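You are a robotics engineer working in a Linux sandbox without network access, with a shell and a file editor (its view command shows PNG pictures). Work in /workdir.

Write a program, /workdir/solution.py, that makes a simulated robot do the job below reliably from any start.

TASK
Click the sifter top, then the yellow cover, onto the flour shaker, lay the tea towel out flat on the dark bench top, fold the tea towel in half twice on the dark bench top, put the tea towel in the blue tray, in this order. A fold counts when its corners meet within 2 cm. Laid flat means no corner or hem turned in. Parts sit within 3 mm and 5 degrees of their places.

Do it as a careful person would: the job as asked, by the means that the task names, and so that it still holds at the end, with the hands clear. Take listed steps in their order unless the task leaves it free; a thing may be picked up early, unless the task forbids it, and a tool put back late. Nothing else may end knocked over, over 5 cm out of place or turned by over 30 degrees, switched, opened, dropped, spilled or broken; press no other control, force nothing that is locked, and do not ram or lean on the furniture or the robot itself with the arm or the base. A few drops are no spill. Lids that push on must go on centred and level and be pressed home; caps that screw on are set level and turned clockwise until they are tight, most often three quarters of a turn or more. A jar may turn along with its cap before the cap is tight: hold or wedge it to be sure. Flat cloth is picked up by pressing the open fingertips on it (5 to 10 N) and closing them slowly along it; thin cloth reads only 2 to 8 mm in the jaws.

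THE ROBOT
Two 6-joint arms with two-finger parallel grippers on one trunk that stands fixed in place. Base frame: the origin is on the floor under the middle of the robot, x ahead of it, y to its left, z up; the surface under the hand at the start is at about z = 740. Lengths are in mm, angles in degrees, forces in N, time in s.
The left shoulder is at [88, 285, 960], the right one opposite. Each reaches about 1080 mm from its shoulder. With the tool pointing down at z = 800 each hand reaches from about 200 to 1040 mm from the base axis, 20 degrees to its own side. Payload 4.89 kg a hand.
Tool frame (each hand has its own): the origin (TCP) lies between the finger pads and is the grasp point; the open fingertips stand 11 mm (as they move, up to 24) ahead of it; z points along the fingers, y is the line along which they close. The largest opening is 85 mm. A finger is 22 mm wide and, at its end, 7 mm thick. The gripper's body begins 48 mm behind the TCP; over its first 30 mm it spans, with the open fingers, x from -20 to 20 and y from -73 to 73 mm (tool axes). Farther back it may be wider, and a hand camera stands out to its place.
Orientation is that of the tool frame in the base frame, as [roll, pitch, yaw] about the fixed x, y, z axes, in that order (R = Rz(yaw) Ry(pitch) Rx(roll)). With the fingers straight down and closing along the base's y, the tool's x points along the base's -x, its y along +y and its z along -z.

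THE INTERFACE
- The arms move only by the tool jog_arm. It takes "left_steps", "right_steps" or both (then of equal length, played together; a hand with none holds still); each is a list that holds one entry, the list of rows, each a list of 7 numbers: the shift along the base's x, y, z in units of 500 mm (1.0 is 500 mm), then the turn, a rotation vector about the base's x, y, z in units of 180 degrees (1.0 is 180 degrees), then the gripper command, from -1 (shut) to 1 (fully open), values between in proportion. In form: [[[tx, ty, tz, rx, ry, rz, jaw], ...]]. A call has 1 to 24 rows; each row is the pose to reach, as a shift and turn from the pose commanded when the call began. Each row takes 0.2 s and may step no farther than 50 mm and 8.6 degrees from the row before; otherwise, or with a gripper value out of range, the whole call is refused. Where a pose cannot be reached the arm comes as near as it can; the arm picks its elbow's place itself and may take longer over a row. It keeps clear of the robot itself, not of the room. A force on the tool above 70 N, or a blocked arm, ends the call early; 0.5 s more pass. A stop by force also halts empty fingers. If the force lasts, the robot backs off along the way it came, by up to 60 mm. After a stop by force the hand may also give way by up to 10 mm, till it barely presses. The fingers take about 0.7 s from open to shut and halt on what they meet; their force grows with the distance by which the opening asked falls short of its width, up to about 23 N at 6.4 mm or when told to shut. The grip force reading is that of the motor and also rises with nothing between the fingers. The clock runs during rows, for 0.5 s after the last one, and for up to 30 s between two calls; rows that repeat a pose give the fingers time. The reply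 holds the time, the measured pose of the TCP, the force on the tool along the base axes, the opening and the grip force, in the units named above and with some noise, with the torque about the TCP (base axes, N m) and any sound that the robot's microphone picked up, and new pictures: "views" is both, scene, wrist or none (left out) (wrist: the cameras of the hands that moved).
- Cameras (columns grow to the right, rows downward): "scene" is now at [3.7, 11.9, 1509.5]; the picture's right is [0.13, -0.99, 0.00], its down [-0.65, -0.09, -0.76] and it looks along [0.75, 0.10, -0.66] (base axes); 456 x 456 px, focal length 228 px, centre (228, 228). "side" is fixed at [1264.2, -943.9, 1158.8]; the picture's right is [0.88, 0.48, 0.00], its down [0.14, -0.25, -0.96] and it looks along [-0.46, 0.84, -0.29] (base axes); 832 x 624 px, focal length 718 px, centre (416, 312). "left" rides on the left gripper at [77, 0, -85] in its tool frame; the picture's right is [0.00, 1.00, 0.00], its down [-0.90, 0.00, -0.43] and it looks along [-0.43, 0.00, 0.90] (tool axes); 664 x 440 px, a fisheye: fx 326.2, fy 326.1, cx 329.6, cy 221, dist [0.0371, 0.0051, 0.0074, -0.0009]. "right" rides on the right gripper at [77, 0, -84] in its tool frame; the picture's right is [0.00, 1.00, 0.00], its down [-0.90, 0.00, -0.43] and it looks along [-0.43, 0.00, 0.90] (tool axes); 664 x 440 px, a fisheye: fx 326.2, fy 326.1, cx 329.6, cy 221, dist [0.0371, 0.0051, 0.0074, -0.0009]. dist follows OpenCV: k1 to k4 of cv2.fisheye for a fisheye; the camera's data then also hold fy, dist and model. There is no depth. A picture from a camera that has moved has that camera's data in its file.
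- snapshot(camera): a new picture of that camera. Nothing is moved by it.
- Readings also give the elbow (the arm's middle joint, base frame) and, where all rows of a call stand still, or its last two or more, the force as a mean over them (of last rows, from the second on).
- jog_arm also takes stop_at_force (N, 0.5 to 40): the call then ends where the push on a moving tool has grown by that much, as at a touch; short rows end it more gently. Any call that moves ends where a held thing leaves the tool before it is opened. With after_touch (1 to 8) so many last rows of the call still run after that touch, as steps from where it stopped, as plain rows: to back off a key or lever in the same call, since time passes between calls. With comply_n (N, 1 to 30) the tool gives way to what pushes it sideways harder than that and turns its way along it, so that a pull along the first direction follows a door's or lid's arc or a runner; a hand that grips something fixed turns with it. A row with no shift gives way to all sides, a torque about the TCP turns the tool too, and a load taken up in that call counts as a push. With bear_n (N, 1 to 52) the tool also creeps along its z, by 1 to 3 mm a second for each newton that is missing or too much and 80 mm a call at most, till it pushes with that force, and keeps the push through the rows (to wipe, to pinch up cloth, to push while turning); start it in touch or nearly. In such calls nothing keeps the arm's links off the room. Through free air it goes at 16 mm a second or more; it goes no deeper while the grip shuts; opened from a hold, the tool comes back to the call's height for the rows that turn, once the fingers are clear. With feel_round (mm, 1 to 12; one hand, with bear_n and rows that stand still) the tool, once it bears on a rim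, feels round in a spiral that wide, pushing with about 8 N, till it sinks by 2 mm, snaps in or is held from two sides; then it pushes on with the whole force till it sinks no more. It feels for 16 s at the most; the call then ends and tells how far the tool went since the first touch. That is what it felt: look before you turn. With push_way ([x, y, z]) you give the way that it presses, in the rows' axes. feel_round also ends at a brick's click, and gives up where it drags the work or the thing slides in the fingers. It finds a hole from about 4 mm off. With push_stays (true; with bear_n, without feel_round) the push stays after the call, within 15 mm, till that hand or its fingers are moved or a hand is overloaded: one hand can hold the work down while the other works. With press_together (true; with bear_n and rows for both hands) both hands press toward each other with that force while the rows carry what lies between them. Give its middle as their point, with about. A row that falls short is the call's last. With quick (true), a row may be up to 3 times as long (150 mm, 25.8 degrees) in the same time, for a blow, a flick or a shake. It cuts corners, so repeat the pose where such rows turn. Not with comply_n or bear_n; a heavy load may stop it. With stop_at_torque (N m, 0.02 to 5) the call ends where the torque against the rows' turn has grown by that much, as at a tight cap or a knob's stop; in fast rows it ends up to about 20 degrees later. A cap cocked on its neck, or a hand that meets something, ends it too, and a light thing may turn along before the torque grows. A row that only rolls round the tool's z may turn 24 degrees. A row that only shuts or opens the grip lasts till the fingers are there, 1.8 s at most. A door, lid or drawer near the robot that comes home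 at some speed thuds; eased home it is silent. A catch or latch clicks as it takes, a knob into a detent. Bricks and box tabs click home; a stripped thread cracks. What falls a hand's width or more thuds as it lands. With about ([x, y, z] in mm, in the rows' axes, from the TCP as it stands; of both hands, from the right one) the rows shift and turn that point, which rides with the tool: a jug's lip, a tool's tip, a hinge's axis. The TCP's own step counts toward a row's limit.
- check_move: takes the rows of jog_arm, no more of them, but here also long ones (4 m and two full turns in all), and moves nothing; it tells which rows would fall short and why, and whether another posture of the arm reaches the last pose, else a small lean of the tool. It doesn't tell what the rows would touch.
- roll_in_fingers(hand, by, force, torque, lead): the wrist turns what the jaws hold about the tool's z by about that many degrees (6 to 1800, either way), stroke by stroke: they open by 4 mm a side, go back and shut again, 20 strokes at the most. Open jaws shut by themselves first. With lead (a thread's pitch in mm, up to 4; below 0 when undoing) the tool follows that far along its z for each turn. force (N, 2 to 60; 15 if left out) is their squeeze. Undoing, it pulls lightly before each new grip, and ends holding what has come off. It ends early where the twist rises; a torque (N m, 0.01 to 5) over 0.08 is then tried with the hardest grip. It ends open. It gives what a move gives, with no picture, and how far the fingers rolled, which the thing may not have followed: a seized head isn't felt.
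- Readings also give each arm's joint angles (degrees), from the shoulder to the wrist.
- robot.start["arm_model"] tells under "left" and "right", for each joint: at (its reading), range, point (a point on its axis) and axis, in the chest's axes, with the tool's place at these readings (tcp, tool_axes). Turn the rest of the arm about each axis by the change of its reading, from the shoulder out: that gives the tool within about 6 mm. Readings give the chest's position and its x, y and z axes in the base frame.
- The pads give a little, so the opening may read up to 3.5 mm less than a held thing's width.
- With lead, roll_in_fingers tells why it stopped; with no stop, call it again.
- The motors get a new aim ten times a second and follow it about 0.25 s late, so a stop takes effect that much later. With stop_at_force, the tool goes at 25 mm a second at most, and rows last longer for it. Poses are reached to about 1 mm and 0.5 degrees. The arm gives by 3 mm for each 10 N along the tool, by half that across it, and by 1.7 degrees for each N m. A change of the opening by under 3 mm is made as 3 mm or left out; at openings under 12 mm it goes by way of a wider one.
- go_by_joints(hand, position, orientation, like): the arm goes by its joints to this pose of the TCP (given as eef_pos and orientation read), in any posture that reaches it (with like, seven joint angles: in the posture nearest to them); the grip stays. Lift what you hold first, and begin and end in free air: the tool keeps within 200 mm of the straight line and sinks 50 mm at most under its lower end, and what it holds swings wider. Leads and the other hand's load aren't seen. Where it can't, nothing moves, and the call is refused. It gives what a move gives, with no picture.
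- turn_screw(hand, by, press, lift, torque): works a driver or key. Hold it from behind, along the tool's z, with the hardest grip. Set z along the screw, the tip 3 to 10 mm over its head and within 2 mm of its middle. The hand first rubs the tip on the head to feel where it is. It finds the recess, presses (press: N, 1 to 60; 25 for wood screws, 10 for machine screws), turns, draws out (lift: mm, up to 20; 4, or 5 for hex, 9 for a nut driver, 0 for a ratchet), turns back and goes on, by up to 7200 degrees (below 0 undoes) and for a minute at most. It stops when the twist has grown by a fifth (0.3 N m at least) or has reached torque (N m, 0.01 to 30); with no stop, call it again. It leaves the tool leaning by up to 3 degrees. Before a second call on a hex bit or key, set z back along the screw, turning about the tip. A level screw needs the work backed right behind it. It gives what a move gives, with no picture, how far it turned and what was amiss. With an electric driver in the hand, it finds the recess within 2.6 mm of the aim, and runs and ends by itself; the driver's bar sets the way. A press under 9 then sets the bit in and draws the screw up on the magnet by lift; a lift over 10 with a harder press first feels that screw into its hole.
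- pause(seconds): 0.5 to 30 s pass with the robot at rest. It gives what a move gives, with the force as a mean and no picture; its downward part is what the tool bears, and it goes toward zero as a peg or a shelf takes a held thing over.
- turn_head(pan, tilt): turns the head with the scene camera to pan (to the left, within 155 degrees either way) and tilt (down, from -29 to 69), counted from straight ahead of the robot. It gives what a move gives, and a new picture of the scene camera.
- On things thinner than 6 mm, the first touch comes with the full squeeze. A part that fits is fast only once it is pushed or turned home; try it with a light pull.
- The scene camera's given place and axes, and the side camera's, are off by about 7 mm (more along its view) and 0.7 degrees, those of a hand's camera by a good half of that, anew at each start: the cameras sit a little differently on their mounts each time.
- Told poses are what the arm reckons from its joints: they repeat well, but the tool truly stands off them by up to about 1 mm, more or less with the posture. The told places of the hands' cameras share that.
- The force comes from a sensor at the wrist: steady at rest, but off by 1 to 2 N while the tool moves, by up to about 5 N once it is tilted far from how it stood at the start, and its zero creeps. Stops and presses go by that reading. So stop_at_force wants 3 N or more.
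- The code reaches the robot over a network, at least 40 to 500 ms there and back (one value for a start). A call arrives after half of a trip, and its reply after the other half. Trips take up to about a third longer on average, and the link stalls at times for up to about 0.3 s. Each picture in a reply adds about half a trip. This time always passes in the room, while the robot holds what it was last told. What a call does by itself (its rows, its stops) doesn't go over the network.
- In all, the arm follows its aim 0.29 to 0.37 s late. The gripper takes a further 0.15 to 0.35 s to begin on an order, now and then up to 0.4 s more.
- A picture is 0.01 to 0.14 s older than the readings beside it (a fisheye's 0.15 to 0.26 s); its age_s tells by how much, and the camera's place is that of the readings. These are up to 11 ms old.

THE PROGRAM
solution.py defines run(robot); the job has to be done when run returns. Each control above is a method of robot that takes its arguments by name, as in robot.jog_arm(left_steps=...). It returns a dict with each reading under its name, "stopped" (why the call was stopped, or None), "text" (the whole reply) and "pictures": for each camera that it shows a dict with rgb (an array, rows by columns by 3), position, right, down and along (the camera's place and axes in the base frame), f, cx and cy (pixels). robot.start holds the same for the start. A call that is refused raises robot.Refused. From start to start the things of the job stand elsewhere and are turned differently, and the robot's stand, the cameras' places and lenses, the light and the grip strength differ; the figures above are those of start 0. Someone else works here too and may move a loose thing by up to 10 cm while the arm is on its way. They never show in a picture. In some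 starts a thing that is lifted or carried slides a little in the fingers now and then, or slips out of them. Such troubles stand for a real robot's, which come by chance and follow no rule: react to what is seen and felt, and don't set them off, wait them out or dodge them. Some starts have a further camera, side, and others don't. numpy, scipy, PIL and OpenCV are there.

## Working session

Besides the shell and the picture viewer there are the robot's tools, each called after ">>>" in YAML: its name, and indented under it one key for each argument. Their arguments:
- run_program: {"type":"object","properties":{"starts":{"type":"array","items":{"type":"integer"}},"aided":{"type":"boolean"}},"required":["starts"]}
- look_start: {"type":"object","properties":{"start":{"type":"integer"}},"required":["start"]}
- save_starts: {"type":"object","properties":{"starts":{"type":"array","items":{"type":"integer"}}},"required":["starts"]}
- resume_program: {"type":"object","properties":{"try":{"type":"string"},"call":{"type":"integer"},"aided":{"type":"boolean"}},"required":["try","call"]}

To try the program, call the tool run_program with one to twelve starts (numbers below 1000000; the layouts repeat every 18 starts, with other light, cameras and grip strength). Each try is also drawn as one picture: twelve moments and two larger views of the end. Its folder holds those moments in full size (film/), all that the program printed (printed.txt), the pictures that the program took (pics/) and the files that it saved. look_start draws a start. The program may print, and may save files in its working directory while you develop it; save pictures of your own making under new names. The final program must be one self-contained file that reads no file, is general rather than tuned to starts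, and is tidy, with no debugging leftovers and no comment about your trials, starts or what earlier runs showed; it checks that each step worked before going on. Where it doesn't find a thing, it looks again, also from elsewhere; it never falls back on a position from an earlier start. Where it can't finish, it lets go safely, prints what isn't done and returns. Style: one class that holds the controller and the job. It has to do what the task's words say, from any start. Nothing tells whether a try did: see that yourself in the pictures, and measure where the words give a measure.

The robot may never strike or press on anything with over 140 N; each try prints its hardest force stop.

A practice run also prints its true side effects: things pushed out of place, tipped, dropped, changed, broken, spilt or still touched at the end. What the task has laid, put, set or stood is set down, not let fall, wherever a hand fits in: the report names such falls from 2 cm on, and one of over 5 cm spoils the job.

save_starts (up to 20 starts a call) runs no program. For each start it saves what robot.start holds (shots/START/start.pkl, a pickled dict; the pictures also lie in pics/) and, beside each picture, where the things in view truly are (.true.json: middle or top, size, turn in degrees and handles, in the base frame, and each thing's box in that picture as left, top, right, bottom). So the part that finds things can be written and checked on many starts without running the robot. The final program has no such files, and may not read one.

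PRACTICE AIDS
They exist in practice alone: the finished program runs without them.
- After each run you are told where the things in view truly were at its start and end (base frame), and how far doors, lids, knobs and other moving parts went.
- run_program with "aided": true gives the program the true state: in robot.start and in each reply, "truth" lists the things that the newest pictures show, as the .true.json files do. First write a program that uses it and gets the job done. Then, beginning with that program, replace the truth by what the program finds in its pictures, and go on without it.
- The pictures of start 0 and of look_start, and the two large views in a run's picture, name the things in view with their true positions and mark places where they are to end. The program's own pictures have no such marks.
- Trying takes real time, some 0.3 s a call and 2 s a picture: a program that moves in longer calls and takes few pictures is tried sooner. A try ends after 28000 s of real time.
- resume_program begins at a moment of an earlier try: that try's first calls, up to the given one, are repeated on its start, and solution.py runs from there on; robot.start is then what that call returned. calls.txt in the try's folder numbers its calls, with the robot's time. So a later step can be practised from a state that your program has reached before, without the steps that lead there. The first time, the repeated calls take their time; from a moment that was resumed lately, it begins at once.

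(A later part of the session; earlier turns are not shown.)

```bash
cd /workdir/dev; cat p4_towel.py
```

```text
    # ---------------------------------------------------------------- handling cloth

    def towel_side(self):
        """Where the right side of the spread towel is to lie: clear of the tray and within both arms' reach."""
        return max(self.tray[:, 1].max() + 28, -70.0)

    def left_rest(self):
        return at((self.front + 120, self.towel_side() + 500), 300), fingers_down(-30), OPEN

    def look_at_towel(self, height=1.0):
        """A picture from above through the left hand's camera, and the towel's outline in it."""
        self.move({RIGHT: self.right_rest()})
        for dx, dy in ((0, 0), (60, 150), (-40, -120), (100, 0)):
            goal = at((self.front + 190 + dx, self.towel_side() + 250 + dy), 400)
            self.travel({LEFT: (goal, self.leaning_to_reach(LEFT, goal, 0), OPEN)}, 130)
            picture = self.picture(LEFT)
            outline = self.find_towel(picture, height)
            if outline is not None:
                return picture, outline
        raise RuntimeError("the towel is not to be seen")

    def tips_at(self, hand, point, yaw, least=0.0, toward=None, opening=0.0):
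        """Pose of the hand, as upright as its reach allows, with the fingertips at a point."""
        rotation = self.leaning_to_reach(hand, point, yaw, least, toward, ahead=tip_reach(opening))
        return point - rotation.apply([0, 0, tip_reach(opening)]), rotation

    def touch_down(self, goals, force):
        """Bring the fingertips to poses just over the cloth and let them bear on it."""
        self.travel({hand: (position + 35 * UP, *rest) for hand, (position, *rest) in goals.items()}, 110, rest=0)
        self.move({hand: (goal[0],) for hand, goal in goals.items()}, step=25, rest=1)
        self.move({hand: (None,) for hand in goals}, rest=3, bear_n=force)

    def pinching_pose(self, hand, point, ridge, width):
        """Both fingertips level at a point, closing across the ridge or, if that is out of reach, another way."""
        middle = -60 if hand == LEFT else 60
        for turn, lean in itertools.product((0, 20, -20, 90, 45, -45), (0, 6, -6, 12, -12, 18, -18, 25, -25, 32, -32, 38, -38)):
            rotation = fingers_down(middle + (bearing(ridge) + turn - middle + 90) % 180 - 90, lean)
            position = point + 11 * abs(np.sin(np.radians(lean))) * UP - rotation.apply([0, 0, tip_reach(width)])
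            if all(self.reaches(hand, position + lift * UP, rotation) for lift in (0, 95)):
                return position, rotation, width
        raise RuntimeError(f"the towel is out of the {hand} hand's reach")

    def pinch(self, spots, width, height=8.0):
        """Press each hand's open fingertips on the cloth at (spot, line of the ridge) and close them along it."""
        goals = {hand: self.pinching_pose(hand, at(spot, height), ridge, width) for hand, (spot, ridge) in spots.items()}
        self.touch_down(goals, 7)
        # A hair's shift in each row keeps the fingers closing steadily instead of halting at every step.
        self.play({hand: [(self.aim[hand][0] + [0.2 * (i % 2), 0, 0], self.aim[hand][1], max(0, width * (1 - i / 6)))
                          for i in range(1, 9)] for hand in spots}, bear_n=7)
        self.move({hand: (self.aim[hand][0] + 20 * UP,) for hand in spots})
        self.note("pinch", *[(self.opening(h) * 10, self.now[h + "_grasp_force"]) for h in spots])
        self.held.update({hand: 0.6 for hand in spots if self.opening(hand) > 0.9})
        if not all(hand in self.held for hand in spots):
            raise RuntimeError("the pinch caught no cloth")

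    def pinch_tip(self, hand, outline, outward):
        """Pinch the end of the cloth that sticks out: a pointed one across, a flat corner along a hem."""
        tip, *edges = tip_of(outline, outward)
        if edges[0] @ edges[1] > 0.45:
            return self.pinch({hand: (tip + 30 * unit(sum(edges)), sum(edges))}, 32.0)
        along, other = sorted(edges, key=lambda edge: edge @ outward[:2])
        inward = unit(other - (other @ along) * along)
        self.pinch({hand: (spot_on_cloth(outline, tip, along, inward), along)}, 40.0)

    def lead(self, sides, path, step=30.0, rest=0):
        """Lead the fingertips, closing along x, through (x, height, least lean), each hand at its own y."""
        self.move({hand: [self.tips_at(hand, at((x, y), height), -90 if hand == LEFT else 90, lean, 0)
                          for x, height, lean in path] for hand, y in sides.items()}, step=step, rest=rest)

    def hang(self, sides, x, length):
        """Lift the cloth clear of the bench and let it come to rest hanging at x."""
        self.move({hand: (at(self.aim[hand][0], max(self.aim[hand][0][2] - BENCH_Z, 100)),) for hand in sides})
        self.lead(sides, [((x + self.aim[RIGHT][0][0]) / 2, length + 35, 15), (x, length + 35, 15)], rest=4)
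        self.shot("hang")

    def lay_down(self, sides, length, end, drag, lean=40):
        """Lay the held cloth down toward the robot, so that its free end trails flat behind the fingertips."""
        self.hang(sides, end + length + drag, length)
        self.lead(sides, [(end + length + drag - 10, length + 5, 20), (end + 40, 40, lean), (end, 12, lean)], step=22)
        self.shot("down")

    def release(self, hands, back=30.0):
        """Open the jaws, draw them off the cloth and rise."""
        self.let_go({hand: 30 for hand in hands})
        self.move({hand: [(self.aim[hand][0] + [-back, 0, height],) for height in (15, 100)] for hand in hands})

    # ---------------------------------------------------------------- spreading the towel

    def trail(self):
        """Let the towel hang from the left hand and draw it out in a line; gives its outline and direction."""
        side = self.towel_side()
        top, end = at((self.front + 230, side + 10), 550), at((self.front + 45, self.left_end - 140), 36)
        rise = at(0.5 * (self.aim[LEFT][0] + top), 480)
        hanging = self.leaning_to_reach(LEFT, top, -70, least=30)
        self.move({LEFT: [(at(self.aim[LEFT][0], 200),), (rise, hanging), (top,)]}, rest=3)
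        self.move({LEFT: [(at(0.25 * top + 0.75 * end, 120), fingers_down(-75)), (end,)]}, step=35)
        view = at((self.front + 150, side + 130), 290)
        self.move({RIGHT: (view, self.leaning_to_reach(RIGHT, view, 10))}, rest=1)
        outline = self.find_towel(self.picture(RIGHT), 5.0)
        if outline is None:
            raise RuntimeError("the trailed towel is not to be seen")
        return outline, unit((top - end)[:2])

    def shake_out(self, outline):
        """The lowest point of a hanging towel is a corner. Held by two such, it drapes with a long hem on top."""
        middle, shoulder = outline.mean(0), self.model[LEFT]["point"][0][:2]
        outward = unit(max(outline, key=lambda point: np.linalg.norm(point - middle) + 0.3 * point[1]
                           - 3 * max(0, np.linalg.norm(point - shoulder) - 880)) - middle)
        for least in (440, 425, 0):
            self.pinch_tip(LEFT, outline, outward)
            outline, outward = self.trail()
            length = np.linalg.norm(tip_of(outline, outward)[0] - self.aim[LEFT][0][:2])
            self.note("trail", length)
            if length > least:
                break
            self.move({RIGHT: self.right_rest()})
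            self.release([LEFT], 0)
        self.pinch_tip(RIGHT, outline, outward)
        span = max(np.linalg.norm((self.aim[LEFT][0] - self.aim[RIGHT][0])[:2]), 260)
        side = self.towel_side() + 30
        self.lay_down({RIGHT: side, LEFT: side + span}, 280, self.front + 40, 70, lean=15)
        self.release(HANDS, 0)

    def lay_by_hem(self, outline, right, left, inward):
        """Take the towel by the ends of a long hem and lay it out afresh, the same face up."""
        along = unit(left - right)
        spots = {RIGHT: spot_on_cloth(outline, right, along, inward), LEFT: spot_on_cloth(outline, left, -along, inward)}
        self.pinch({hand: (spot, along) for hand, spot in spots.items()}, 44.0)
        span = np.linalg.norm(spots[LEFT] - spots[RIGHT]) + np.clip(TOWEL_LONG - 3 - np.linalg.norm(left - right), -5, 8)
        middle = self.towel_side() + TOWEL_LONG / 2
        sides = {RIGHT: middle - span / 2, LEFT: middle + span / 2}
        if inward[0] > 0:
            self.lay_down(sides, 285, self.front + 5, 90, lean=25)
            self.release(HANDS, 20)
        else:
            self.hang(sides, self.front + 25, 330)
            self.lead(sides, [(self.front + 15, 300, 5), (self.front + 345, 40, 5), (self.front + 375, 12, 5)], step=25)
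            self.shot("away")
            self.release(HANDS, -15)
        self.draw_flat(np.sign(inward[0]))

    def draw_flat(self, way):
        """Slide the towel by its far (+1) or near (-1) corners to its place; that draws the other hem out flat."""
        _, outline = self.look_at_towel()
        corners, _ = quadrangle(outline)
        right, left = corners[[1, 2] if way > 0 else [0, 3]]
        self.note("laid", np.linalg.norm(left - right))
        if abs(np.linalg.norm(left - right) - TOWEL_LONG) > 25:
            return
        edge = self.front + 20 + (TOWEL_SHORT if way > 0 else 0)
        goals, shifts = {}, {}
        for hand, corner, sign in ((RIGHT, right, 1), (LEFT, left, -1)):
            start = spot_on_cloth(outline, corner, np.array([0, sign]), np.array([-way, 0]), 22)
            shifts[hand] = np.array([edge - corner[0], -2 * sign, 0])
            farthest = at(start, 8) + shifts[hand] * (way > 0)
            rotation = self.tips_at(hand, farthest, 90 * sign)[1]
            goals[hand] = (at(start, 8) - rotation.apply([0, 0, REACH_OF_TIPS]), rotation, 0)
        self.touch_down(goals, 6)
        self.move({hand: (self.aim[hand][0] + shifts[hand],) for hand in HANDS}, step=12)
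        self.move({hand: (self.aim[hand][0] + 60 * UP,) for hand in HANDS})

    # ---------------------------------------------------------------- folding the towel

    def fold_once(self, corners):
        """Lift the towel by both ends of its long middle line and lay it down doubled."""
        right, left = corners[:2].mean(0), corners[2:].mean(0)
        along, span = unit(left - right), np.linalg.norm(left - right) - 36
        self.pinch({RIGHT: (right + 18 * along, along), LEFT: (left - 18 * along, along)}, 44.0)
        middle = self.towel_side() + TOWEL_LONG / 2
        self.lay_down({RIGHT: middle - span / 2, LEFT: middle + span / 2}, 140, self.front + 90, 70)
        self.release(HANDS)

    def fold_again(self, corners):
        """Lift the strip by its middle and lay it down doubled."""
        self.move({LEFT: self.left_rest()})
        self.pinch({RIGHT: (corners.mean(0), corners[1:3].sum(0) - corners[[0, 3]].sum(0))}, 48.0, 10.0)
        self.move({RIGHT: [self.tips_at(RIGHT, at(corners.mean(0), height), 0) for height in (120, 230)]}, step=25)
        self.shot("lift")
        self.lay_down({RIGHT: self.towel_side() + 125}, 195, self.front + 70, 60)
        self.release([RIGHT])

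    def put_in_tray(self, corners):
        """Carry the folded towel by its fold and lay it along the tray."""
        self.move({LEFT: self.left_rest()})
        if not self.find_tray(self.picture(RIGHT)):
            self.search_tray()
        spine, inward = corners[[0, 3]].mean(0), unit(corners[1:3].sum(0) - corners[[0, 3]].sum(0))
        self.pinch({RIGHT: (spine + 18 * inward, corners[3] - corners[0])}, 48.0, 14.0)
        self.lead({RIGHT: spine[1]}, [(spine[0] + 110, 150, 10), (spine[0] + 160, 250, 15)], step=22)
        x, y = self.tray.mean(0)
        self.lead({RIGHT: y}, [(x + 130, 250, 15)], step=22, rest=4)
        self.shot("carry")
        self.lead({RIGHT: y}, [(x + 125, 185, 20), (x - 40, 45, 30), (x - 75, 18, 30)], step=20)
        self.shot("down")
        self.release([RIGHT], 12)
        self.move({RIGHT: self.right_rest()}, rest=1)
        corners, misfit = quadrangle(self.find_towel(self.picture(RIGHT), 10.0))
        self.note("tray", corners, side_lengths(corners), misfit)

    def hands_off(self):
        """Lay down on the bench whatever cloth is still held, and take the hands away."""
        if self.held:
            lowest = self.towel_side() + 70
            shift = max(0, lowest - min(self.aim[hand][0][1] for hand in self.held))
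            self.lead({hand: self.aim[hand][0][1] + shift for hand in self.held}, [(self.front + 150, 25, 0)])
        self.let_go({hand: 40 for hand in HANDS})
        self.move({hand: (at(self.aim[hand][0], max(150, self.aim[hand][0][2] - BENCH_Z)),) for hand in HANDS})

    def do_towel(self):
        """Look at the towel, and take the step that its shape calls for, until it lies folded in the tray."""
        folds, lays, way = None, 0, 0
        for _ in range(30):
            try:
                picture, outline = self.look_at_towel(1.0 + 2.5 * (folds or 0))
                corners, misfit = quadrangle(outline)
                shape = times_folded(corners, misfit)
                self.note("look", str(shape), side_lengths(corners), misfit)
                folds = shape if shape == 0 or folds is not None and shape in (folds, folds + 1) else None
                hems = long_hems(picture, outline)
                if folds == 0:
                    self.checkpoint("flat")
                    self.fold_once(corners)
                elif folds == 1:
                    self.checkpoint("f1")
                    self.fold_again(corners)
                elif folds == 2:
                    self.checkpoint("f2")
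                    return self.put_in_tray(corners)
                elif hems and lays < 5:
                    flaw, *hem = min(hems, key=lambda hem: hem[0] + 3 * way * np.sign(hem[3][0]))
                    lays, way = lays + 1, np.sign(hem[2][0])
                    self.note("hem", flaw, way)
                    self.lay_by_hem(outline, *hem)
                else:
                    lays, way = 0, 0
                    self.shake_out(outline)
            except RuntimeError as trouble:
                self.note(str(trouble))
                self.hands_off()
```

```bash
cd /workdir/dev; cat devwrap.py r2.py r3.py mk.sh nn.py pv.py sh.py fake.py
```

```text
import pickle, time, traceback, sys
np.set_printoptions(precision=1, suppress=True, linewidth=200)
T0 = time.time()
STARTS = {552:0,527:1,537:2,553:3,331:4,575:5,529:6,523:7,307:8,522:9,633:10,534:11,639:12,618:13,334:14,492:15,461:16,623:17}
class Spy:
    def __init__(s, robot):
        s.robot = robot; s.start = robot.start; s.Refused = robot.Refused; s.n = 0; s.truth = {}; s.t = robot.start.get("t", 0)
        s.note(robot.start); s.log = open("log.txt", "w"); s.notes = open("notes.txt", "w")
    def note(s, r):
        for x in r.get("truth") or []: s.truth[x["name"]] = x
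    def __getattr__(s, name):
        f = getattr(s.robot, name)
        def call(**kw):
            r = f(**kw); s.n += 1; s.note(r); s.t = r.get("t", s.t)
            fr = [x.name for x in traceback.extract_stack()[:-1] if x.filename.endswith("solution.py") and x.name not in ("run", "play", "move", "call", "work")]
            if name != "snapshot":
                extra = [l for l in r["text"].split("\n") if not l.startswith(("left_", "right_", "t:", "chest", "head", "left joints", "right joints", "stops so", "hardest"))]
                print(s.n, "t=%.1f" % s.t, ">".join(fr[-3:]), {k: v for k, v in kw.items() if "steps" not in k}, *[f"| {h[0]} {r[h+'_eef_pos']} F{r[h+'_wrist_force']} w{r[h+'_gripper_width']} g{r[h+'_grasp_force']}" for h in HANDS if h + "_steps" in kw], extra or "", file=s.log, flush=True)
            else: print(s.n, "snapshot", kw, ">".join(fr[-3:]), file=s.log, flush=True)
            return r
        return call
class Dev(Job):
    def picture(s, hand):
        p = super().picture(hand)
        who = [x.name for x in traceback.extract_stack()[:-1]][-1]
        tag = "%03d_%s_%s" % (s.robot.n, hand[0], who)
        pickle.dump(dict(pic=p, truth=dict(s.robot.truth), state=s.state(), pose=s.pose(hand)), open(tag + ".pkl", "wb"))
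        s.last_tag = tag
        return p
    def state(s): return {k: v for k, v in s.__dict__.items() if k not in ("robot", "now")}
    def checkpoint(s, name):
        print("CHECKPOINT", name, "call", s.robot.n, "t=%.0f" % s.robot.t, "real %.0f" % (time.time() - T0), file=s.robot.notes, flush=True)
        pickle.dump((s.state(), s.now, {k: v for k, v in s.robot.start.items() if k != "pictures"}), open("cp_%s.pkl" % name, "wb"))
    def restore(s, path):
        st, now, start = pickle.load(open(path, "rb")); s.__dict__.update(st); s.now = now; s.robot.start = start
def make(robot):
    spy = Spy(robot)
    if "arm_model" not in spy.start: spy.start = dict(spy.start, arm_model=None)
    j = Dev(spy); j.var = STARTS.get(int(robot.start["left_eef_pos"][0]), -1)
    return j
LIMIT = [1e9]
def _note(s, tag, *vals):
    t = s.robot.truth.get("tea towel")
    txt = ""
    if t and tag in ("look", "tray", "laid", "bared", "trail"):
        c = np.array(t["own_corners"])
        txt = "| open %.2f top %d" % (t["lies_open"], t["top_z"] - 740)
        if t["lies_open"] > 0.66: txt += " sides %s" % np.linalg.norm(c - np.roll(c, -1, 0), axis=1).astype(int)
        elif tag in ("look", "tray"): txt += " gaps %s" % sorted(int(np.linalg.norm(a - b)) for a, b in itertools.combinations(c, 2))
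    if tag in ("look", "tray"): vals = [v for v in vals if np.ndim(v) < 2]
    print("%s #%d t%.0f" % (tag, s.robot.n, s.robot.t), *[str(np.round(v).astype(int).tolist()).replace(" ", "") if not isinstance(v, str) else v for v in vals], txt, file=s.robot.notes, flush=True)
    if tag == "look" and s.robot.t > LIMIT[0] and vals[0] == "None": raise TimeoutError("limit")
Dev.note = _note
def _shot(s, tag, cam="side"):
    if cam not in s.cams: return
    r = s.robot.snapshot(camera=cam)
    cv2.imwrite("s%03d_%s.jpg" % (s.robot.n, tag), r["pictures"][cam]["rgb"][:, :, ::-1])
Dev.shot = _shot
Dev.cams = ("side",)
def resume(j, robot, path, held=()):
    now = robot.start
    j.restore(path); j.now = now
    j.aim = {h: j.pose(h) for h in HANDS}
    j.jaw = {h: (0 if h in held else j.opening(h)) for h in HANDS}
    j.held = {h: 0.6 for h in held}
def run(robot):
    j = make(robot)
    LIMIT[0] = 370
    try:
        j.survey()
        for n in ("sifter", "cover"):
            for _ in range(3):
                try: j.click_on(n); break
                except RuntimeError as e: j.note(str(e))
        j.clear_bench()
        j.checkpoint("lids")
        j.do_towel()
        j.checkpoint("end")
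    except TimeoutError: pass
    except Exception:
        print(traceback.format_exc()[-400:], file=j.robot.notes, flush=True)
def expA(j):
    j.survey()
    rng = np.random.default_rng(j.var)
    for k in range(12):
        try:
            if k % 3 == 0: o = j.look_at_towel(height=5.0)
            m = o.mean(0); tip, inw = tip_of(o, heading([200, 130, 90][k % 3]))
            spot = tip + 28 * inw; w = 34.0; h = LEFT
            rot = j.leaning_to_reach(h, at(spot, 24), j.grip_yaw(np.array([inw[1], -inw[0]]), -30))
            p = at(spot, 45) - rot.apply([0, 0, tip_reach(w)])
            j.travel({h: (p, rot, w)}, 110, rest=0)
            j.move({h: (p - 37 * UP,)}, step=25, rest=1)
            j.play({h: [(*j.aim[h], w)] * 4}, bear_n=7)
            v = (k + j.var) % 6; t0 = j.robot.t; P, R = j.aim[h]
            if v == 0: j.play({h: [(P, R, 0)] * 2}, bear_n=7)
            if v == 1: j.play({h: [(P + [0.2 * (i % 2), 0, 0], R, w * (1 - i / 6)) for i in range(1, 7)] + [(P, R, 0)] * 2}, bear_n=7)
            if v == 2: j.play({h: [(P, R, 24), (P, R, 14)]}, bear_n=7); P, R = j.aim[h]; j.play({h: [(P + 2 * UP, R, 0)] * 3})
            if v == 3: j.play({h: [(P, R, 24), (P, R, 14)]}, bear_n=7); P, R = j.aim[h]; j.play({h: [(P + i * UP, R, 0) for i in (0.5, 1, 2, 4, 7, 10)]})
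            if v == 4: j.play({h: [(P, R, 27), (P, R, 20), (P, R, 0), (P, R, 0)]}, bear_n=5)
            if v == 5: j.play({h: [(P - 1 * UP, R, 0)] * 3})
            res = [(j.opening(h), j.now[h + "_grasp_force"], round(j.robot.t - t0, 1))]
            for dz in (15, 30):
                t0 = j.robot.t; j.move({h: (j.aim[h][0] + dz * UP,)}); res.append((j.opening(h), j.now[h + "_grasp_force"], round(j.robot.t - t0, 1)))
            print("v", v, res, file=j.robot.notes, flush=True)
            j.move({h: (j.aim[h][0] - 36 * UP,)}); j.let_go({h: 40}); j.move({h: (j.aim[h][0] + 60 * UP,)})
        except RuntimeError as e:
            print("v", k, e, file=j.robot.notes, flush=True); j.let_go({LEFT: 40}); j.move({LEFT: (j.aim[LEFT][0] + 60 * UP,)})
def expB(j):
    sides = {RIGHT: j.towel_side() + 24, LEFT: j.towel_side() + TOWEL_LONG - 22}
    j.move({hand: (j.aim[hand][0] + 90 * UP,) for hand in HANDS})
    j.drape(sides, [(850, 370, 45), (1000, 350, 60)], step=35); j.move({h: (None,) for h in HANDS}, rest=3); j.shot("b1"); j.shot("b1", "scene")
    j.drape(sides, [(1005, 295, 60), (950, 255, 50)]); j.shot("b2")
    j.drape(sides, [(760, 110, 25), (680, 60, 8), (612, 40, 0)]); j.shot("b3")
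    j.drape(sides, [(612, 30, 0)])
    j.play({h: [(*j.aim[h], 0)] * 3 for h in HANDS}, bear_n=5); j.shot("b4"); j.picture(LEFT); j.picture(RIGHT)
    j.held = {}
    j.play({h: [(j.aim[h][0] + [-w / 2, 0, 0], j.aim[h][1], w) for w in (8, 16, 24, 32, 40)] for h in HANDS}, bear_n=5); j.shot("b5")
    j.move({h: (j.aim[h][0] + 90 * UP,) for h in HANDS}); j.shot("b6")
    j.move({RIGHT: j.right_rest()})
    j.look_at_towel(); j.note("laid")
def run(robot):
    j = make(robot)
    try:
        if robot.start["t"] < 1: expA(j)
        else:
            resume(j, robot, "/workdir/runs/013_start0/cp_flat.pkl", HANDS); expB(j)
    except Exception:
        print(traceback.format_exc()[-400:], file=j.robot.notes, flush=True)
#!/bin/bash
cd /workdir/dev; cat "$@" > /workdir/solution.py; python3 -m py_compile /workdir/solution.py && echo ok
import sys,glob,re
run=sys.argv[1]
for d in sorted(glob.glob(f'/workdir/runs/{run}_*'),key=lambda d:int(d.split('start')[1])):
    out=[]
    for l in open(d+'/notes.txt').read().splitlines():
        if l.startswith('CHECKPOINT'):
            w=l.split()
            if w[1]=='end': out.append('END '+w[4]+' r'+w[6])
            continue
        m=re.match(r'(.*?) #(\d+) t(\d+) ?(.*)',l)
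        if not m: out.append(l.strip()[:90]); continue
        tag,n,t,rest=m.groups(); op=re.search(r'open ([\d.]+)',rest); val=rest.split('|')[0].strip()
        if tag=='pinch': continue
        if tag=='trail': out.append(f'T#{n}:{val}')
        elif tag=='laid': out.append(f'laid#{n}:{val}')
        elif tag=='hem': out.append('hem'+val.replace(' ',','))
        elif tag in('look','tray'):
            full=op and (float(op.group(1))>0.9 or not val.startswith('None') or (out and out[-1].startswith(('L0','L1'))))
            k='L'+val.split()[0].replace('None','') if tag=='look' else 'TRAY'
            out.append(f'{k}#{n}'+(f'({op.group(1)[1:] if op.group(1)<"1" else "1"}' if op else '(')+(' '+' '.join(val.split()[1 if tag=='look' else 0:])+re.sub(r'.*top (\d+)',r' h\1',rest).replace(', ',',').replace('sides ','').replace('gaps ','g') if full else '')+')')
        else: out.append('!'+tag[:46]+'#'+n)
    print(d.split('start')[1]+':',' '.join(out))
import sys,glob,pickle,cv2,numpy as np
sys.path.insert(0,'/workdir/dev')
from geo import ortho
def tile(f,box,res=1.0,z=742,mark=True):
    d=pickle.load(open(f,'rb')); p=d['pic']
    im=ortho(p,*box,z,res)[:,:,::-1].copy()
    t=d['truth'].get('tea towel')
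    if t and mark:
        for c in t['own_corners']: cv2.circle(im,(int((box[3]-c[1])/res),int((box[1]-c[0])/res)),3,(0,255,0),-1)
    cv2.putText(im,f.split('/')[-2][4:]+' '+f.split('/')[-1][:-4],(3,14),0,0.45,(0,255,255),1)
    return im
def sheet(ims,cols,out='/workdir/tmp/a.png'):
    while len(ims)%cols: ims.append(ims[0]*0)
    cv2.imwrite(out,np.vstack([np.hstack(ims[i:i+cols]) for i in range(0,len(ims),cols)]))
if __name__=='__main__':
    cols=int(sys.argv[1]); res=float(sys.argv[2]); box=[int(x) for x in sys.argv[3].split(',')]
    fs=[f for a in sys.argv[4:] for f in sorted(glob.glob('/workdir/runs/'+a+'.pkl'))]
    sheet([tile(f,box,res) for f in fs],cols)
import sys,glob,cv2,numpy as np
cols=int(sys.argv[1]); x0,x1,y0,y1=[int(v) for v in sys.argv[2].split(',')]; sc=float(sys.argv[3])
fs=[f for a in sys.argv[4:] for f in sorted(glob.glob('/workdir/runs/'+a+'*.jpg'))]
ims=[]
for f in fs:
    im=cv2.resize(cv2.imread(f)[y0:y1,x0:x1],None,fx=sc,fy=sc,interpolation=cv2.INTER_AREA); cv2.putText(im,f.split('/')[-2][4:]+' '+f.split('/')[-1][:-4],(3,14),0,0.45,(0,255,255),1); ims.append(im)
while len(ims)%cols: ims.append(ims[0]*0)
cv2.imwrite('/workdir/tmp/b.png',np.vstack([np.hstack(ims[i:i+cols]) for i in range(0,len(ims),cols)]))
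"""Kinematic dry run: checks reach and row limits of the towel routines."""
import sys; sys.path.insert(0,'/workdir/dev')
from off import *
class Fake:
    def __init__(s,j): s.j=j; s.start=j.robot.start; s.n=0
    def jog_arm(s,**kw):
        now=dict(s.j.now,stopped=None,text='')
        for h in HANDS:
            if h+'_steps' in kw:
                rows=np.array(kw[h+'_steps'][0]); p,r=s.j.aim[h]
                d=np.diff(np.vstack([np.zeros(7),rows]),axis=0)
                assert np.linalg.norm(d[:,:3],axis=1).max()*500<50
                for row in rows[::2].tolist()+[rows[-1].tolist()]:
                    P=p+np.array(row[:3])*500; R=Rotation.from_rotvec(np.array(row[3:6])*np.pi)*r
                    if not s.j.reaches(h,P,R):
                        import traceback; print('  short',h,P.round(),[x.name for x in traceback.extract_stack()[1:-3]])
                now[h+'_eef_pos']=P; now[h+'_orientation']=R.as_euler('xyz',degrees=True); now[h+'_gripper_width']=max(2.5,(rows[-1,6]+1)*42.5); now[h+'_grasp_force']=30
        return now
def fake(path):
    j=load(path); j.robot=Fake(j); j.note=lambda *a:None; j.shot=lambda *a:None; return j
def rect(x0,x1,y0,y1):
    c=np.array([[x0,y0],[x1,y0],[x1,y1],[x0,y1]],float); return c,np.linspace(c,np.roll(c,-1,0),200).transpose(1,0,2).reshape(-1,2)
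if __name__=='__main__':
  for run in ('013_start0','013_start2'):
    j=fake(f'/workdir/runs/{run}/cp_lids.pkl'); y=j.towel_side(); print(run,y)
    j.picture=lambda h:None; j.find_tray=lambda p:True
    j.move({RIGHT:j.right_rest()})
    c,o=rect(650,940,y,y+425); j.find_towel=lambda p,h=0: rect(577,840,y,y+425)[1]; j.lay_by_hem(o,c[0],c[3],np.array([1.,0]))
    c,o=rect(597,915,y,y+425); j.find_towel=lambda p,h=0: rect(677,1000,y,y+425)[1]; j.look_at_towel(); j.lay_by_hem(o,c[1],c[2],np.array([-1.,0]))
    j.look_at_towel();j.fold_once(rect(597,915,y,y+425)[0]); j.look_at_towel(); j.fold_again(rect(640,800,y,y+425)[0]); j.look_at_towel(); j.put_in_tray(rect(620,832,y+45,y+205)[0])
    j.find_towel=lambda p,h=0: rect(690,750,y+130,y+600)[1]; j.look_at_towel()
    j.shake_out(rect(780,900,y+100,y+300)[1]); j.look_at_towel()
    c=np.array([[615,y+10],[875,y+215],[615,y+540]],float); o=np.linspace(c,np.roll(c,-1,0),200).transpose(1,0,2).reshape(-1,2)
    j.lay_by_hem(o,c[1],c[2],unit(c[0]-c[1])); j.held={LEFT:0.6}; j.hands_off()
```

```bash
cd /workdir/dev; sed -i 's/(self.front + 345, 40, 5), (self.front + 375, 12, 5)\]/(self.front + 345, 40, 20), (self.front + 375, 12, 28)]/; s/self.left_end - 140), 36)/self.left_end - 165), 36)/' p4_towel.py; cat off.py; ./mk.sh p0_head.py p1_motion.py p2_vision.py p3_lids.py p4_towel.py devwrap.py r2.py; python3 fake.py; ls /workdir/runs/016_start15 | head -30; head -50 /workdir/runs/016_start15/notes.txt
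```

```text
import sys,pickle,numpy as np,types
sys.path.insert(0,'/workdir')
import importlib, solution as S
from solution import *
def load(path):
    st,now,start=pickle.load(open(path,'rb'))
    j=S.Job.__new__(S.Job); j.__dict__.update(st); j.now=now; j.robot=types.SimpleNamespace(start=start); return j
ok
013_start0 -70.0
013_start2 -0.08497923242452998
002_l_survey.pkl
003_r_survey.pkl
005_l_survey.pkl
006_r_survey.pkl
008_l_survey.pkl
010_l_locate.pkl
012_l_take_part.pkl
017_l_locate.pkl
019_l_search_parts.pkl
021_l_search_parts.pkl
023_l_locate.pkl
025_l_take_part.pkl
030_l_locate.pkl
033_l_search_parts.pkl
035_l_search_parts.pkl
037_l_locate.pkl
039_l_search_parts.pkl
041_l_search_parts.pkl
043_l_locate.pkl
045_l_search_parts.pkl
047_l_search_parts.pkl
049_l_locate.pkl
051_l_search_parts.pkl
053_l_search_parts.pkl
055_l_locate.pkl
057_l_search_parts.pkl
059_l_search_parts.pkl
061_l_locate.pkl
063_l_search_parts.pkl
065_l_search_parts.pkl
the left hand lost its load #31 t64 
the sifter is not to be seen #53 t107 
the sifter is not to be seen #77 t155 
the cover did not go onto the shaker #102 t206 
the cover did not snap on #125 t251 
the cover is not to be seen #145 t288 
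Traceback (most recent call last):
  File "solution.py", line 1001, in run
    j.clear_bench()
    ~~~~~~~~~~~~~^^
  File "solution.py", line 686, in clear_bench
    place = self.locate("shaker")
  File "solution.py", line 581, in locate
    raise RuntimeError(f"the {name} is not to be seen")
RuntimeError: the shaker is not to be seen
```

```bash
cd /workdir/dev; nproc; free -g | head -2; python3 pv.py 2 1.0 575,1075,0,700 '016_start15/033*' '016_start15/035*'; grep -n "" /workdir/runs/016_start15/log.txt | sed -n 24,33p | cut -c1-220
```

```text
2
               total        used        free      shared  buff/cache   available
Mem:               3           0           3           0           0           3
24:24 t=49.6 click_on>take_part>travel {} | l [671.1, 413.7, 836.9] F[0.0, -0.2, 1.2] w78.1 g0.1 
25:25 snapshot {'camera': 'left'} take_part>picture>picture
26:26 t=54.8 click_on>take_part {'stop_at_force': 8} | l [671.9, 413.7, 761.7] F[0.5, -0.2, 0.4] w78.1 g0.1 
27:27 t=57.2 click_on>take_part>set_jaws {} | l [671.9, 413.7, 761.9] F[0.1, 0.2, 3.4] w58.3 g31.8 
28:28 t=59.0 click_on>seat_lid {} | l [671.5, 413.6, 894.6] F[0.4, -0.3, 0.3] w58.3 g31.3 
29:29 t=61.4 seat_lid>locate>travel {} | l [707.4, 287.5, 911.9] F[0.1, 0.3, -0.3] w58.3 g32.2 
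30:30 snapshot {'camera': 'left'} locate>picture>picture
31:31 t=63.8 click_on>seat_lid {} | l [709.5, 328.5, 874.7] F[0.7, -0.5, 0.4] w46.8 g2.0 ['stopped in row 3 (left hand): the held thing left the tool; the commanded pose is now the measured one']
32:32 t=68.0 locate>search_parts>travel {} | l [739.7, 548.1, 1080.3] F[0.7, -0.2, 0.3] w0.0 g23.6 
33:33 snapshot {'camera': 'left'} search_parts>picture>picture
```

View /workdir/tmp/a.png

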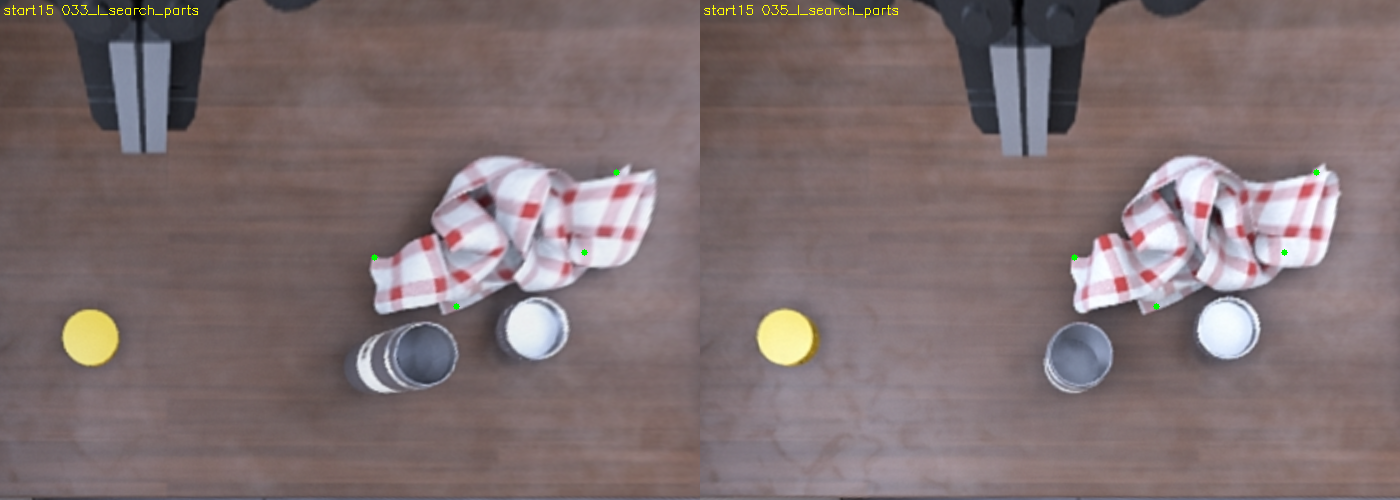

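```bash
cd /workdir/dev; sed -i 's/LIMIT\[0\] = 370/LIMIT[0] = 400/' r2.py; ./mk.sh p0_head.py p1_motion.py p2_vision.py p3_lids.py p4_towel.py devwrap.py r2.py
```

```text
ok
```

>>> run_program:
  starts: [0,2,3,5,6,7,8,9,10,11,12,13]
  aided: true

```text
start 0: the program ran to its end; ended at 416 s after 202 calls; force stops 0; side effects: none; picture: runs/017_start0/film.png
truly, at the start (base frame, mm): flour shaker middle [653.0, 537.0, 784.0], turned -114.0 degrees; sifter top middle [682.0, 343.0, 751.0], turned 150.0 degrees; shaker cover middle [765.0, 599.0, 747.0], turned 11.0 degrees; tea towel middle [860.0, 106.0, 760.0], its own corners [[804.0, 229.0, 741.0], [800.0, 120.0, 741.0], [970.0, 1.0, 741.0], [823.0, 46.0, 773.0]], 20% lying open; dark bench top top [885.0, 100.0, 740.0], turned -90.0 degrees; linen tray top [780.0, -245.0, 744.0], turned -90.0 degrees; blue tray middle [780.0, -245.0, 755.0], turned -90.0 degrees
truly, at the end (base frame, mm): flour shaker middle [926.0, 571.0, 784.0], turned -115.0 degrees; sifter top middle [926.0, 571.0, 831.0], turned 147.0 degrees; shaker cover middle [926.0, 571.0, 841.0], turned 12.0 degrees; tea towel middle [835.0, 140.0, 743.0], its own corners [[987.0, 326.0, 741.0], [705.0, 218.0, 745.0], [686.0, -78.0, 741.0], [996.0, -39.0, 741.0]], 81% lying open; dark bench top top [885.0, 100.0, 740.0], turned -90.0 degrees; linen tray top [780.0, -245.0, 744.0], turned -90.0 degrees; blue tray middle [780.0, -245.0, 755.0], turned -90.0 degrees

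start 2: the program ran to its end; ended at 415 s after 166 calls; force stops 0; side effects: none; picture: runs/017_start2/film.png
truly, at the start (base frame, mm): flour shaker middle [834.0, 428.0, 784.0], turned 172.0 degrees; sifter top middle [637.0, 635.0, 751.0], turned 76.0 degrees; shaker cover middle [740.0, 408.0, 747.0], turned -52.0 degrees; tea towel middle [920.0, 249.0, 762.0], its own corners [[906.0, 372.0, 743.0], [867.0, 278.0, 741.0], [1002.0, 139.0, 741.0], [894.0, 172.0, 769.0]], 17% lying open; dark bench top top [885.0, 200.0, 740.0], turned -90.0 degrees; linen tray top [780.0, -145.0, 744.0], turned -90.0 degrees; blue tray middle [780.0, -145.0, 755.0], turned -90.0 degrees
truly, at the end (base frame, mm): flour shaker middle [927.0, 671.0, 784.0], turned 172.0 degrees; sifter top middle [927.0, 671.0, 831.0], turned 76.0 degrees; shaker cover middle [927.0, 671.0, 841.0], turned -53.0 degrees; tea towel middle [755.0, 214.0, 741.0], its own corners [[599.0, -8.0, 741.0], [912.0, 5.0, 741.0], [911.0, 432.0, 741.0], [657.0, 367.0, 741.0]], 99% lying open; dark bench top top [885.0, 200.0, 740.0], turned -90.0 degrees; linen tray top [780.0, -145.0, 744.0], turned -90.0 degrees; blue tray middle [780.0, -145.0, 755.0], turned -90.0 degrees

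start 3: the program ran to its end; ended at 438 s after 207 calls; force stops 0; side effects: none; picture: runs/017_start3/film.png
truly, at the start (base frame, mm): flour shaker middle [643.0, 507.0, 784.0], turned -159.0 degrees; sifter top middle [865.0, 368.0, 751.0], turned -104.0 degrees; shaker cover middle [733.0, 479.0, 747.0], turned 155.0 degrees; tea towel middle [923.0, 84.0, 762.0], its own corners [[899.0, 213.0, 743.0], [865.0, 108.0, 741.0], [1016.0, -30.0, 744.0], [959.0, 55.0, 755.0]], 19% lying open; dark bench top top [885.0, 100.0, 740.0], turned -90.0 degrees; linen tray top [780.0, -245.0, 744.0], turned -90.0 degrees; blue tray middle [780.0, -245.0, 755.0], turned -90.0 degrees
truly, at the end (base frame, mm): flour shaker middle [924.0, 573.0, 784.0], turned -158.0 degrees; sifter top middle [924.0, 573.0, 831.0], turned -102.0 degrees; shaker cover middle [924.0, 573.0, 841.0], turned 155.0 degrees; tea towel middle [754.0, 146.0, 742.0], its own corners [[597.0, -74.0, 741.0], [895.0, -54.0, 741.0], [909.0, 366.0, 741.0], [646.0, 352.0, 741.0]], 100% lying open; dark bench top top [885.0, 100.0, 740.0], turned -90.0 degrees; linen tray top [780.0, -245.0, 744.0], turned -90.0 degrees; blue tray middle [780.0, -245.0, 755.0], turned -90.0 degrees

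start 5: the program ran to its end; ended at 419 s after 197 calls; force stops 0; side effects: none; picture: runs/017_start5/film.png
truly, at the start (base frame, mm): flour shaker middle [767.0, 394.0, 784.0], turned -124.0 degrees; sifter top middle [719.0, 564.0, 751.0], turned -1.0 degrees; shaker cover middle [632.0, 406.0, 747.0], turned -40.0 degrees; tea towel middle [910.0, 91.0, 760.0], its own corners [[813.0, 184.0, 741.0], [838.0, 86.0, 741.0], [1047.0, 33.0, 741.0], [901.0, 28.0, 750.0]], 20% lying open; dark bench top top [885.0, 100.0, 740.0], turned -90.0 degrees; linen tray top [780.0, -245.0, 744.0], turned -90.0 degrees; blue tray middle [780.0, -245.0, 755.0], turned -90.0 degrees
truly, at the end (base frame, mm): flour shaker middle [925.0, 572.0, 784.0], turned -124.0 degrees; sifter top middle [925.0, 572.0, 831.0], turned -1.0 degrees; shaker cover middle [925.0, 572.0, 841.0], turned -40.0 degrees; tea towel middle [756.0, 142.0, 741.0], its own corners [[911.0, 358.0, 743.0], [614.0, 341.0, 741.0], [601.0, -79.0, 741.0], [916.0, -69.0, 744.0]], 99% lying open; dark bench top top [885.0, 100.0, 740.0], turned -90.0 degrees; linen tray top [780.0, -245.0, 744.0], turned -90.0 degrees; blue tray middle [780.0, -245.0, 755.0], turned -90.0 degrees

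start 6: the program ran to its end; ended at 399 s after 169 calls; force stops 0; side effects: none; picture: runs/017_start6/film.png
truly, at the start (base frame, mm): flour shaker middle [741.0, 393.0, 784.0], turned 171.0 degrees; sifter top middle [726.0, 623.0, 751.0], turned -108.0 degrees; shaker cover middle [849.0, 520.0, 747.0], turned 50.0 degrees; tea towel middle [906.0, 264.0, 761.0], its own corners [[845.0, 386.0, 741.0], [844.0, 278.0, 741.0], [1022.0, 196.0, 741.0], [878.0, 199.0, 760.0]], 19% lying open; dark bench top top [885.0, 200.0, 740.0], turned -90.0 degrees; linen tray top [780.0, -145.0, 744.0], turned -90.0 degrees
truly, at the end (base frame, mm): flour shaker middle [925.0, 671.0, 784.0], turned 172.0 degrees; sifter top middle [925.0, 671.0, 831.0], turned -110.0 degrees; shaker cover middle [925.0, 671.0, 841.0], turned 57.0 degrees; tea towel middle [781.0, -145.0, 750.0], its own corners [[865.0, -36.0, 745.0], [891.0, -74.0, 745.0], [891.0, -93.0, 751.0], [890.0, -115.0, 749.0]], 29% lying open; dark bench top top [885.0, 200.0, 740.0], turned -90.0 degrees; linen tray top [780.0, -145.0, 744.0], turned -90.0 degrees; blue tray middle [780.0, -145.0, 755.0], turned -90.0 degrees

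start 7: the program ran to its end; ended at 459 s after 184 calls; force stops 0; side effects: none; picture: runs/017_start7/film.png
truly, at the start (base frame, mm): flour shaker middle [920.0, 410.0, 784.0], turned 164.0 degrees; sifter top middle [774.0, 506.0, 751.0], turned 6.0 degrees; shaker cover middle [672.0, 404.0, 747.0], turned -39.0 degrees; tea towel middle [890.0, 154.0, 762.0], its own corners [[881.0, 279.0, 743.0], [835.0, 191.0, 741.0], [973.0, 38.0, 759.0], [909.0, 105.0, 749.0]], 20% lying open; dark bench top top [885.0, 100.0, 740.0], turned -90.0 degrees; linen tray top [780.0, -245.0, 744.0], turned -90.0 degrees
truly, at the end (base frame, mm): flour shaker middle [925.0, 575.0, 784.0], turned 165.0 degrees; sifter top middle [925.0, 575.0, 831.0], turned 7.0 degrees; shaker cover middle [925.0, 575.0, 841.0], turned -38.0 degrees; tea towel middle [758.0, 129.0, 741.0], its own corners [[913.0, 347.0, 741.0], [648.0, 301.0, 741.0], [601.0, -91.0, 741.0], [900.0, -70.0, 741.0]], 99% lying open; dark bench top top [885.0, 100.0, 740.0], turned -90.0 degrees; linen tray top [780.0, -245.0, 744.0], turned -90.0 degrees; blue tray middle [780.0, -245.0, 755.0], turned -90.0 degrees

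start 8: the program ran to its end; ended at 425 s after 199 calls; force stops 0; side effects: none; picture: runs/017_start8/film.png
truly, at the start (base frame, mm): flour shaker middle [740.0, 505.0, 784.0], turned -53.0 degrees; sifter top middle [847.0, 653.0, 751.0], turned -52.0 degrees; shaker cover middle [726.0, 636.0, 747.0], turned -70.0 degrees; tea towel middle [880.0, 198.0, 762.0], its own corners [[869.0, 319.0, 741.0], [824.0, 225.0, 741.0], [948.0, 86.0, 741.0], [873.0, 159.0, 779.0]], 19% lying open; dark bench top top [885.0, 200.0, 740.0], turned -90.0 degrees; linen tray top [780.0, -145.0, 744.0], turned -90.0 degrees; blue tray middle [780.0, -145.0, 755.0], turned -90.0 degrees
truly, at the end (base frame, mm): flour shaker middle [925.0, 672.0, 784.0], turned -54.0 degrees; sifter top middle [925.0, 672.0, 831.0], turned -52.0 degrees; shaker cover middle [925.0, 672.0, 841.0], turned -73.0 degrees; tea towel middle [756.0, 213.0, 741.0], its own corners [[604.0, -11.0, 741.0], [914.0, 4.0, 741.0], [909.0, 433.0, 744.0], [595.0, 426.0, 741.0]], 100% lying open; dark bench top top [885.0, 200.0, 740.0], turned -90.0 degrees; linen tray top [780.0, -145.0, 744.0], turned -90.0 degrees; blue tray middle [780.0, -145.0, 755.0], turned -90.0 degrees

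start 9: the program ran to its end; ended at 403 s after 172 calls; force stops 0; side effects: none; picture: runs/017_start9/film.png
truly, at the start (base frame, mm): flour shaker middle [853.0, 474.0, 784.0], turned 178.0 degrees; sifter top middle [680.0, 530.0, 751.0], turned -69.0 degrees; shaker cover middle [701.0, 247.0, 747.0], turned 78.0 degrees; tea towel middle [860.0, 67.0, 761.0], its own corners [[828.0, 194.0, 741.0], [804.0, 98.0, 741.0], [955.0, -36.0, 754.0], [839.0, 29.0, 776.0]], 18% lying open; linen tray top [780.0, -245.0, 744.0], turned -90.0 degrees; blue tray middle [780.0, -245.0, 755.0], turned -90.0 degrees
truly, at the end (base frame, mm): flour shaker middle [926.0, 571.0, 784.0], turned 178.0 degrees; sifter top middle [926.0, 571.0, 831.0], turned -69.0 degrees; shaker cover middle [926.0, 571.0, 841.0], turned 78.0 degrees; tea towel middle [755.0, 137.0, 741.0], its own corners [[599.0, -85.0, 741.0], [913.0, -76.0, 741.0], [912.0, 356.0, 741.0], [615.0, 333.0, 741.0]], 100% lying open; dark bench top top [885.0, 100.0, 740.0], turned -90.0 degrees; linen tray top [780.0, -245.0, 744.0], turned -90.0 degrees; blue tray middle [780.0, -245.0, 755.0], turned -90.0 degrees

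start 10: the program ran to its end; ended at 426 s after 162 calls; force stops 0; side effects: none; picture: runs/017_start10/film.png
truly, at the start (base frame, mm): flour shaker middle [792.0, 510.0, 784.0], turned 47.0 degrees; sifter top middle [760.0, 381.0, 751.0], turned 56.0 degrees; shaker cover middle [764.0, 614.0, 747.0], turned 111.0 degrees; tea towel middle [884.0, 168.0, 760.0], its own corners [[858.0, 278.0, 741.0], [831.0, 192.0, 741.0], [988.0, 59.0, 741.0], [870.0, 111.0, 766.0]], 18% lying open; dark bench top top [885.0, 100.0, 740.0], turned -90.0 degrees; linen tray top [780.0, -245.0, 744.0], turned -90.0 degrees; blue tray middle [780.0, -245.0, 755.0], turned -90.0 degrees
truly, at the end (base frame, mm): flour shaker middle [925.0, 572.0, 784.0], turned 48.0 degrees; sifter top middle [925.0, 572.0, 831.0], turned 56.0 degrees; shaker cover middle [925.0, 572.0, 841.0], turned 111.0 degrees; tea towel middle [728.0, 363.0, 747.0], its own corners [[585.0, 234.0, 741.0], [877.0, 205.0, 741.0], [699.0, 309.0, 743.0], [706.0, 518.0, 753.0]], 48% lying open; dark bench top top [885.0, 100.0, 740.0], turned -90.0 degrees; linen tray top [780.0, -245.0, 744.0], turned -90.0 degrees; blue tray middle [780.0, -245.0, 755.0], turned -90.0 degrees

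start 11: the program ran to its end; ended at 462 s after 206 calls; force stops 0; side effects: none; picture: runs/017_start11/film.png
truly, at the start (base frame, mm): flour shaker middle [860.0, 530.0, 784.0], turned 53.0 degrees; sifter top middle [685.0, 526.0, 751.0], turned -173.0 degrees; shaker cover middle [678.0, 420.0, 747.0], turned 94.0 degrees; tea towel middle [888.0, 132.0, 760.0], its own corners [[820.0, 231.0, 741.0], [828.0, 141.0, 741.0], [1026.0, 92.0, 741.0], [907.0, 60.0, 770.0]], 19% lying open; dark bench top top [885.0, 150.0, 740.0], turned -90.0 degrees; linen tray top [780.0, -195.0, 744.0], turned -90.0 degrees
truly, at the end (base frame, mm): flour shaker middle [862.0, 533.0, 784.0], turned 53.0 degrees; sifter top middle [862.0, 533.0, 831.0], turned -171.0 degrees; shaker cover middle [862.0, 533.0, 841.0], turned 95.0 degrees; tea towel middle [784.0, -197.0, 752.0], its own corners [[885.0, -123.0, 750.0], [885.0, -124.0, 745.0], [878.0, -123.0, 756.0], [888.0, -143.0, 746.0]], 24% lying open; dark bench top top [885.0, 150.0, 740.0], turned -90.0 degrees; linen tray top [780.0, -195.0, 744.0], turned -90.0 degrees; blue tray middle [780.0, -195.0, 755.0], turned -90.0 degrees

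start 12: the program ran to its end; ended at 414 s after 188 calls; force stops 0; side effects: none; picture: runs/017_start12/film.png
truly, at the start (base frame, mm): flour shaker middle [890.0, 379.0, 784.0], turned 152.0 degrees; sifter top middle [827.0, 525.0, 751.0], turned -109.0 degrees; shaker cover middle [693.0, 364.0, 747.0], turned 146.0 degrees; tea towel middle [825.0, 143.0, 760.0], its own corners [[795.0, 251.0, 741.0], [774.0, 160.0, 741.0], [936.0, 31.0, 742.0], [824.0, 58.0, 754.0]], 17% lying open; dark bench top top [885.0, 100.0, 740.0], turned -90.0 degrees; linen tray top [780.0, -245.0, 744.0], turned -90.0 degrees; blue tray middle [780.0, -245.0, 755.0], turned -90.0 degrees
truly, at the end (base frame, mm): flour shaker middle [927.0, 573.0, 784.0], turned 152.0 degrees; sifter top middle [927.0, 573.0, 831.0], turned -109.0 degrees; shaker cover middle [927.0, 573.0, 841.0], turned 146.0 degrees; tea towel middle [848.0, 151.0, 742.0], its own corners [[990.0, 290.0, 744.0], [693.0, 279.0, 743.0], [696.0, -65.0, 741.0], [962.0, -44.0, 741.0]], 87% lying open; dark bench top top [885.0, 100.0, 740.0], turned -90.0 degrees; linen tray top [780.0, -245.0, 744.0], turned -90.0 degrees; blue tray middle [780.0, -245.0, 755.0], turned -90.0 degrees

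start 13: the program ran to its end; ended at 434 s after 186 calls; force stops 0; side effects: none; picture: runs/017_start13/film.png
truly, at the start (base frame, mm): flour shaker middle [899.0, 462.0, 784.0], turned 29.0 degrees; sifter top middle [710.0, 516.0, 751.0], turned -3.0 degrees; shaker cover middle [823.0, 612.0, 747.0], turned -24.0 degrees; tea towel middle [829.0, 247.0, 761.0], its own corners [[829.0, 364.0, 741.0], [812.0, 261.0, 741.0], [906.0, 131.0, 741.0], [835.0, 216.0, 780.0]], 18% lying open; dark bench top top [885.0, 150.0, 740.0], turned -90.0 degrees; linen tray top [780.0, -195.0, 744.0], turned -90.0 degrees; blue tray middle [780.0, -195.0, 755.0], turned -90.0 degrees
truly, at the end (base frame, mm): flour shaker middle [918.0, 615.0, 784.0], turned 45.0 degrees; sifter top middle [918.0, 615.0, 831.0], turned 13.0 degrees; shaker cover middle [918.0, 615.0, 841.0], turned -8.0 degrees; tea towel middle [766.0, 178.0, 741.0], its own corners [[899.0, 405.0, 741.0], [598.0, 386.0, 741.0], [623.0, -48.0, 748.0], [918.0, -12.0, 741.0]], 100% lying open; dark bench top top [885.0, 150.0, 740.0], turned -90.0 degrees; linen tray top [780.0, -195.0, 744.0], turned -90.0 degrees; blue tray middle [780.0, -195.0, 755.0], turned -90.0 degrees
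```

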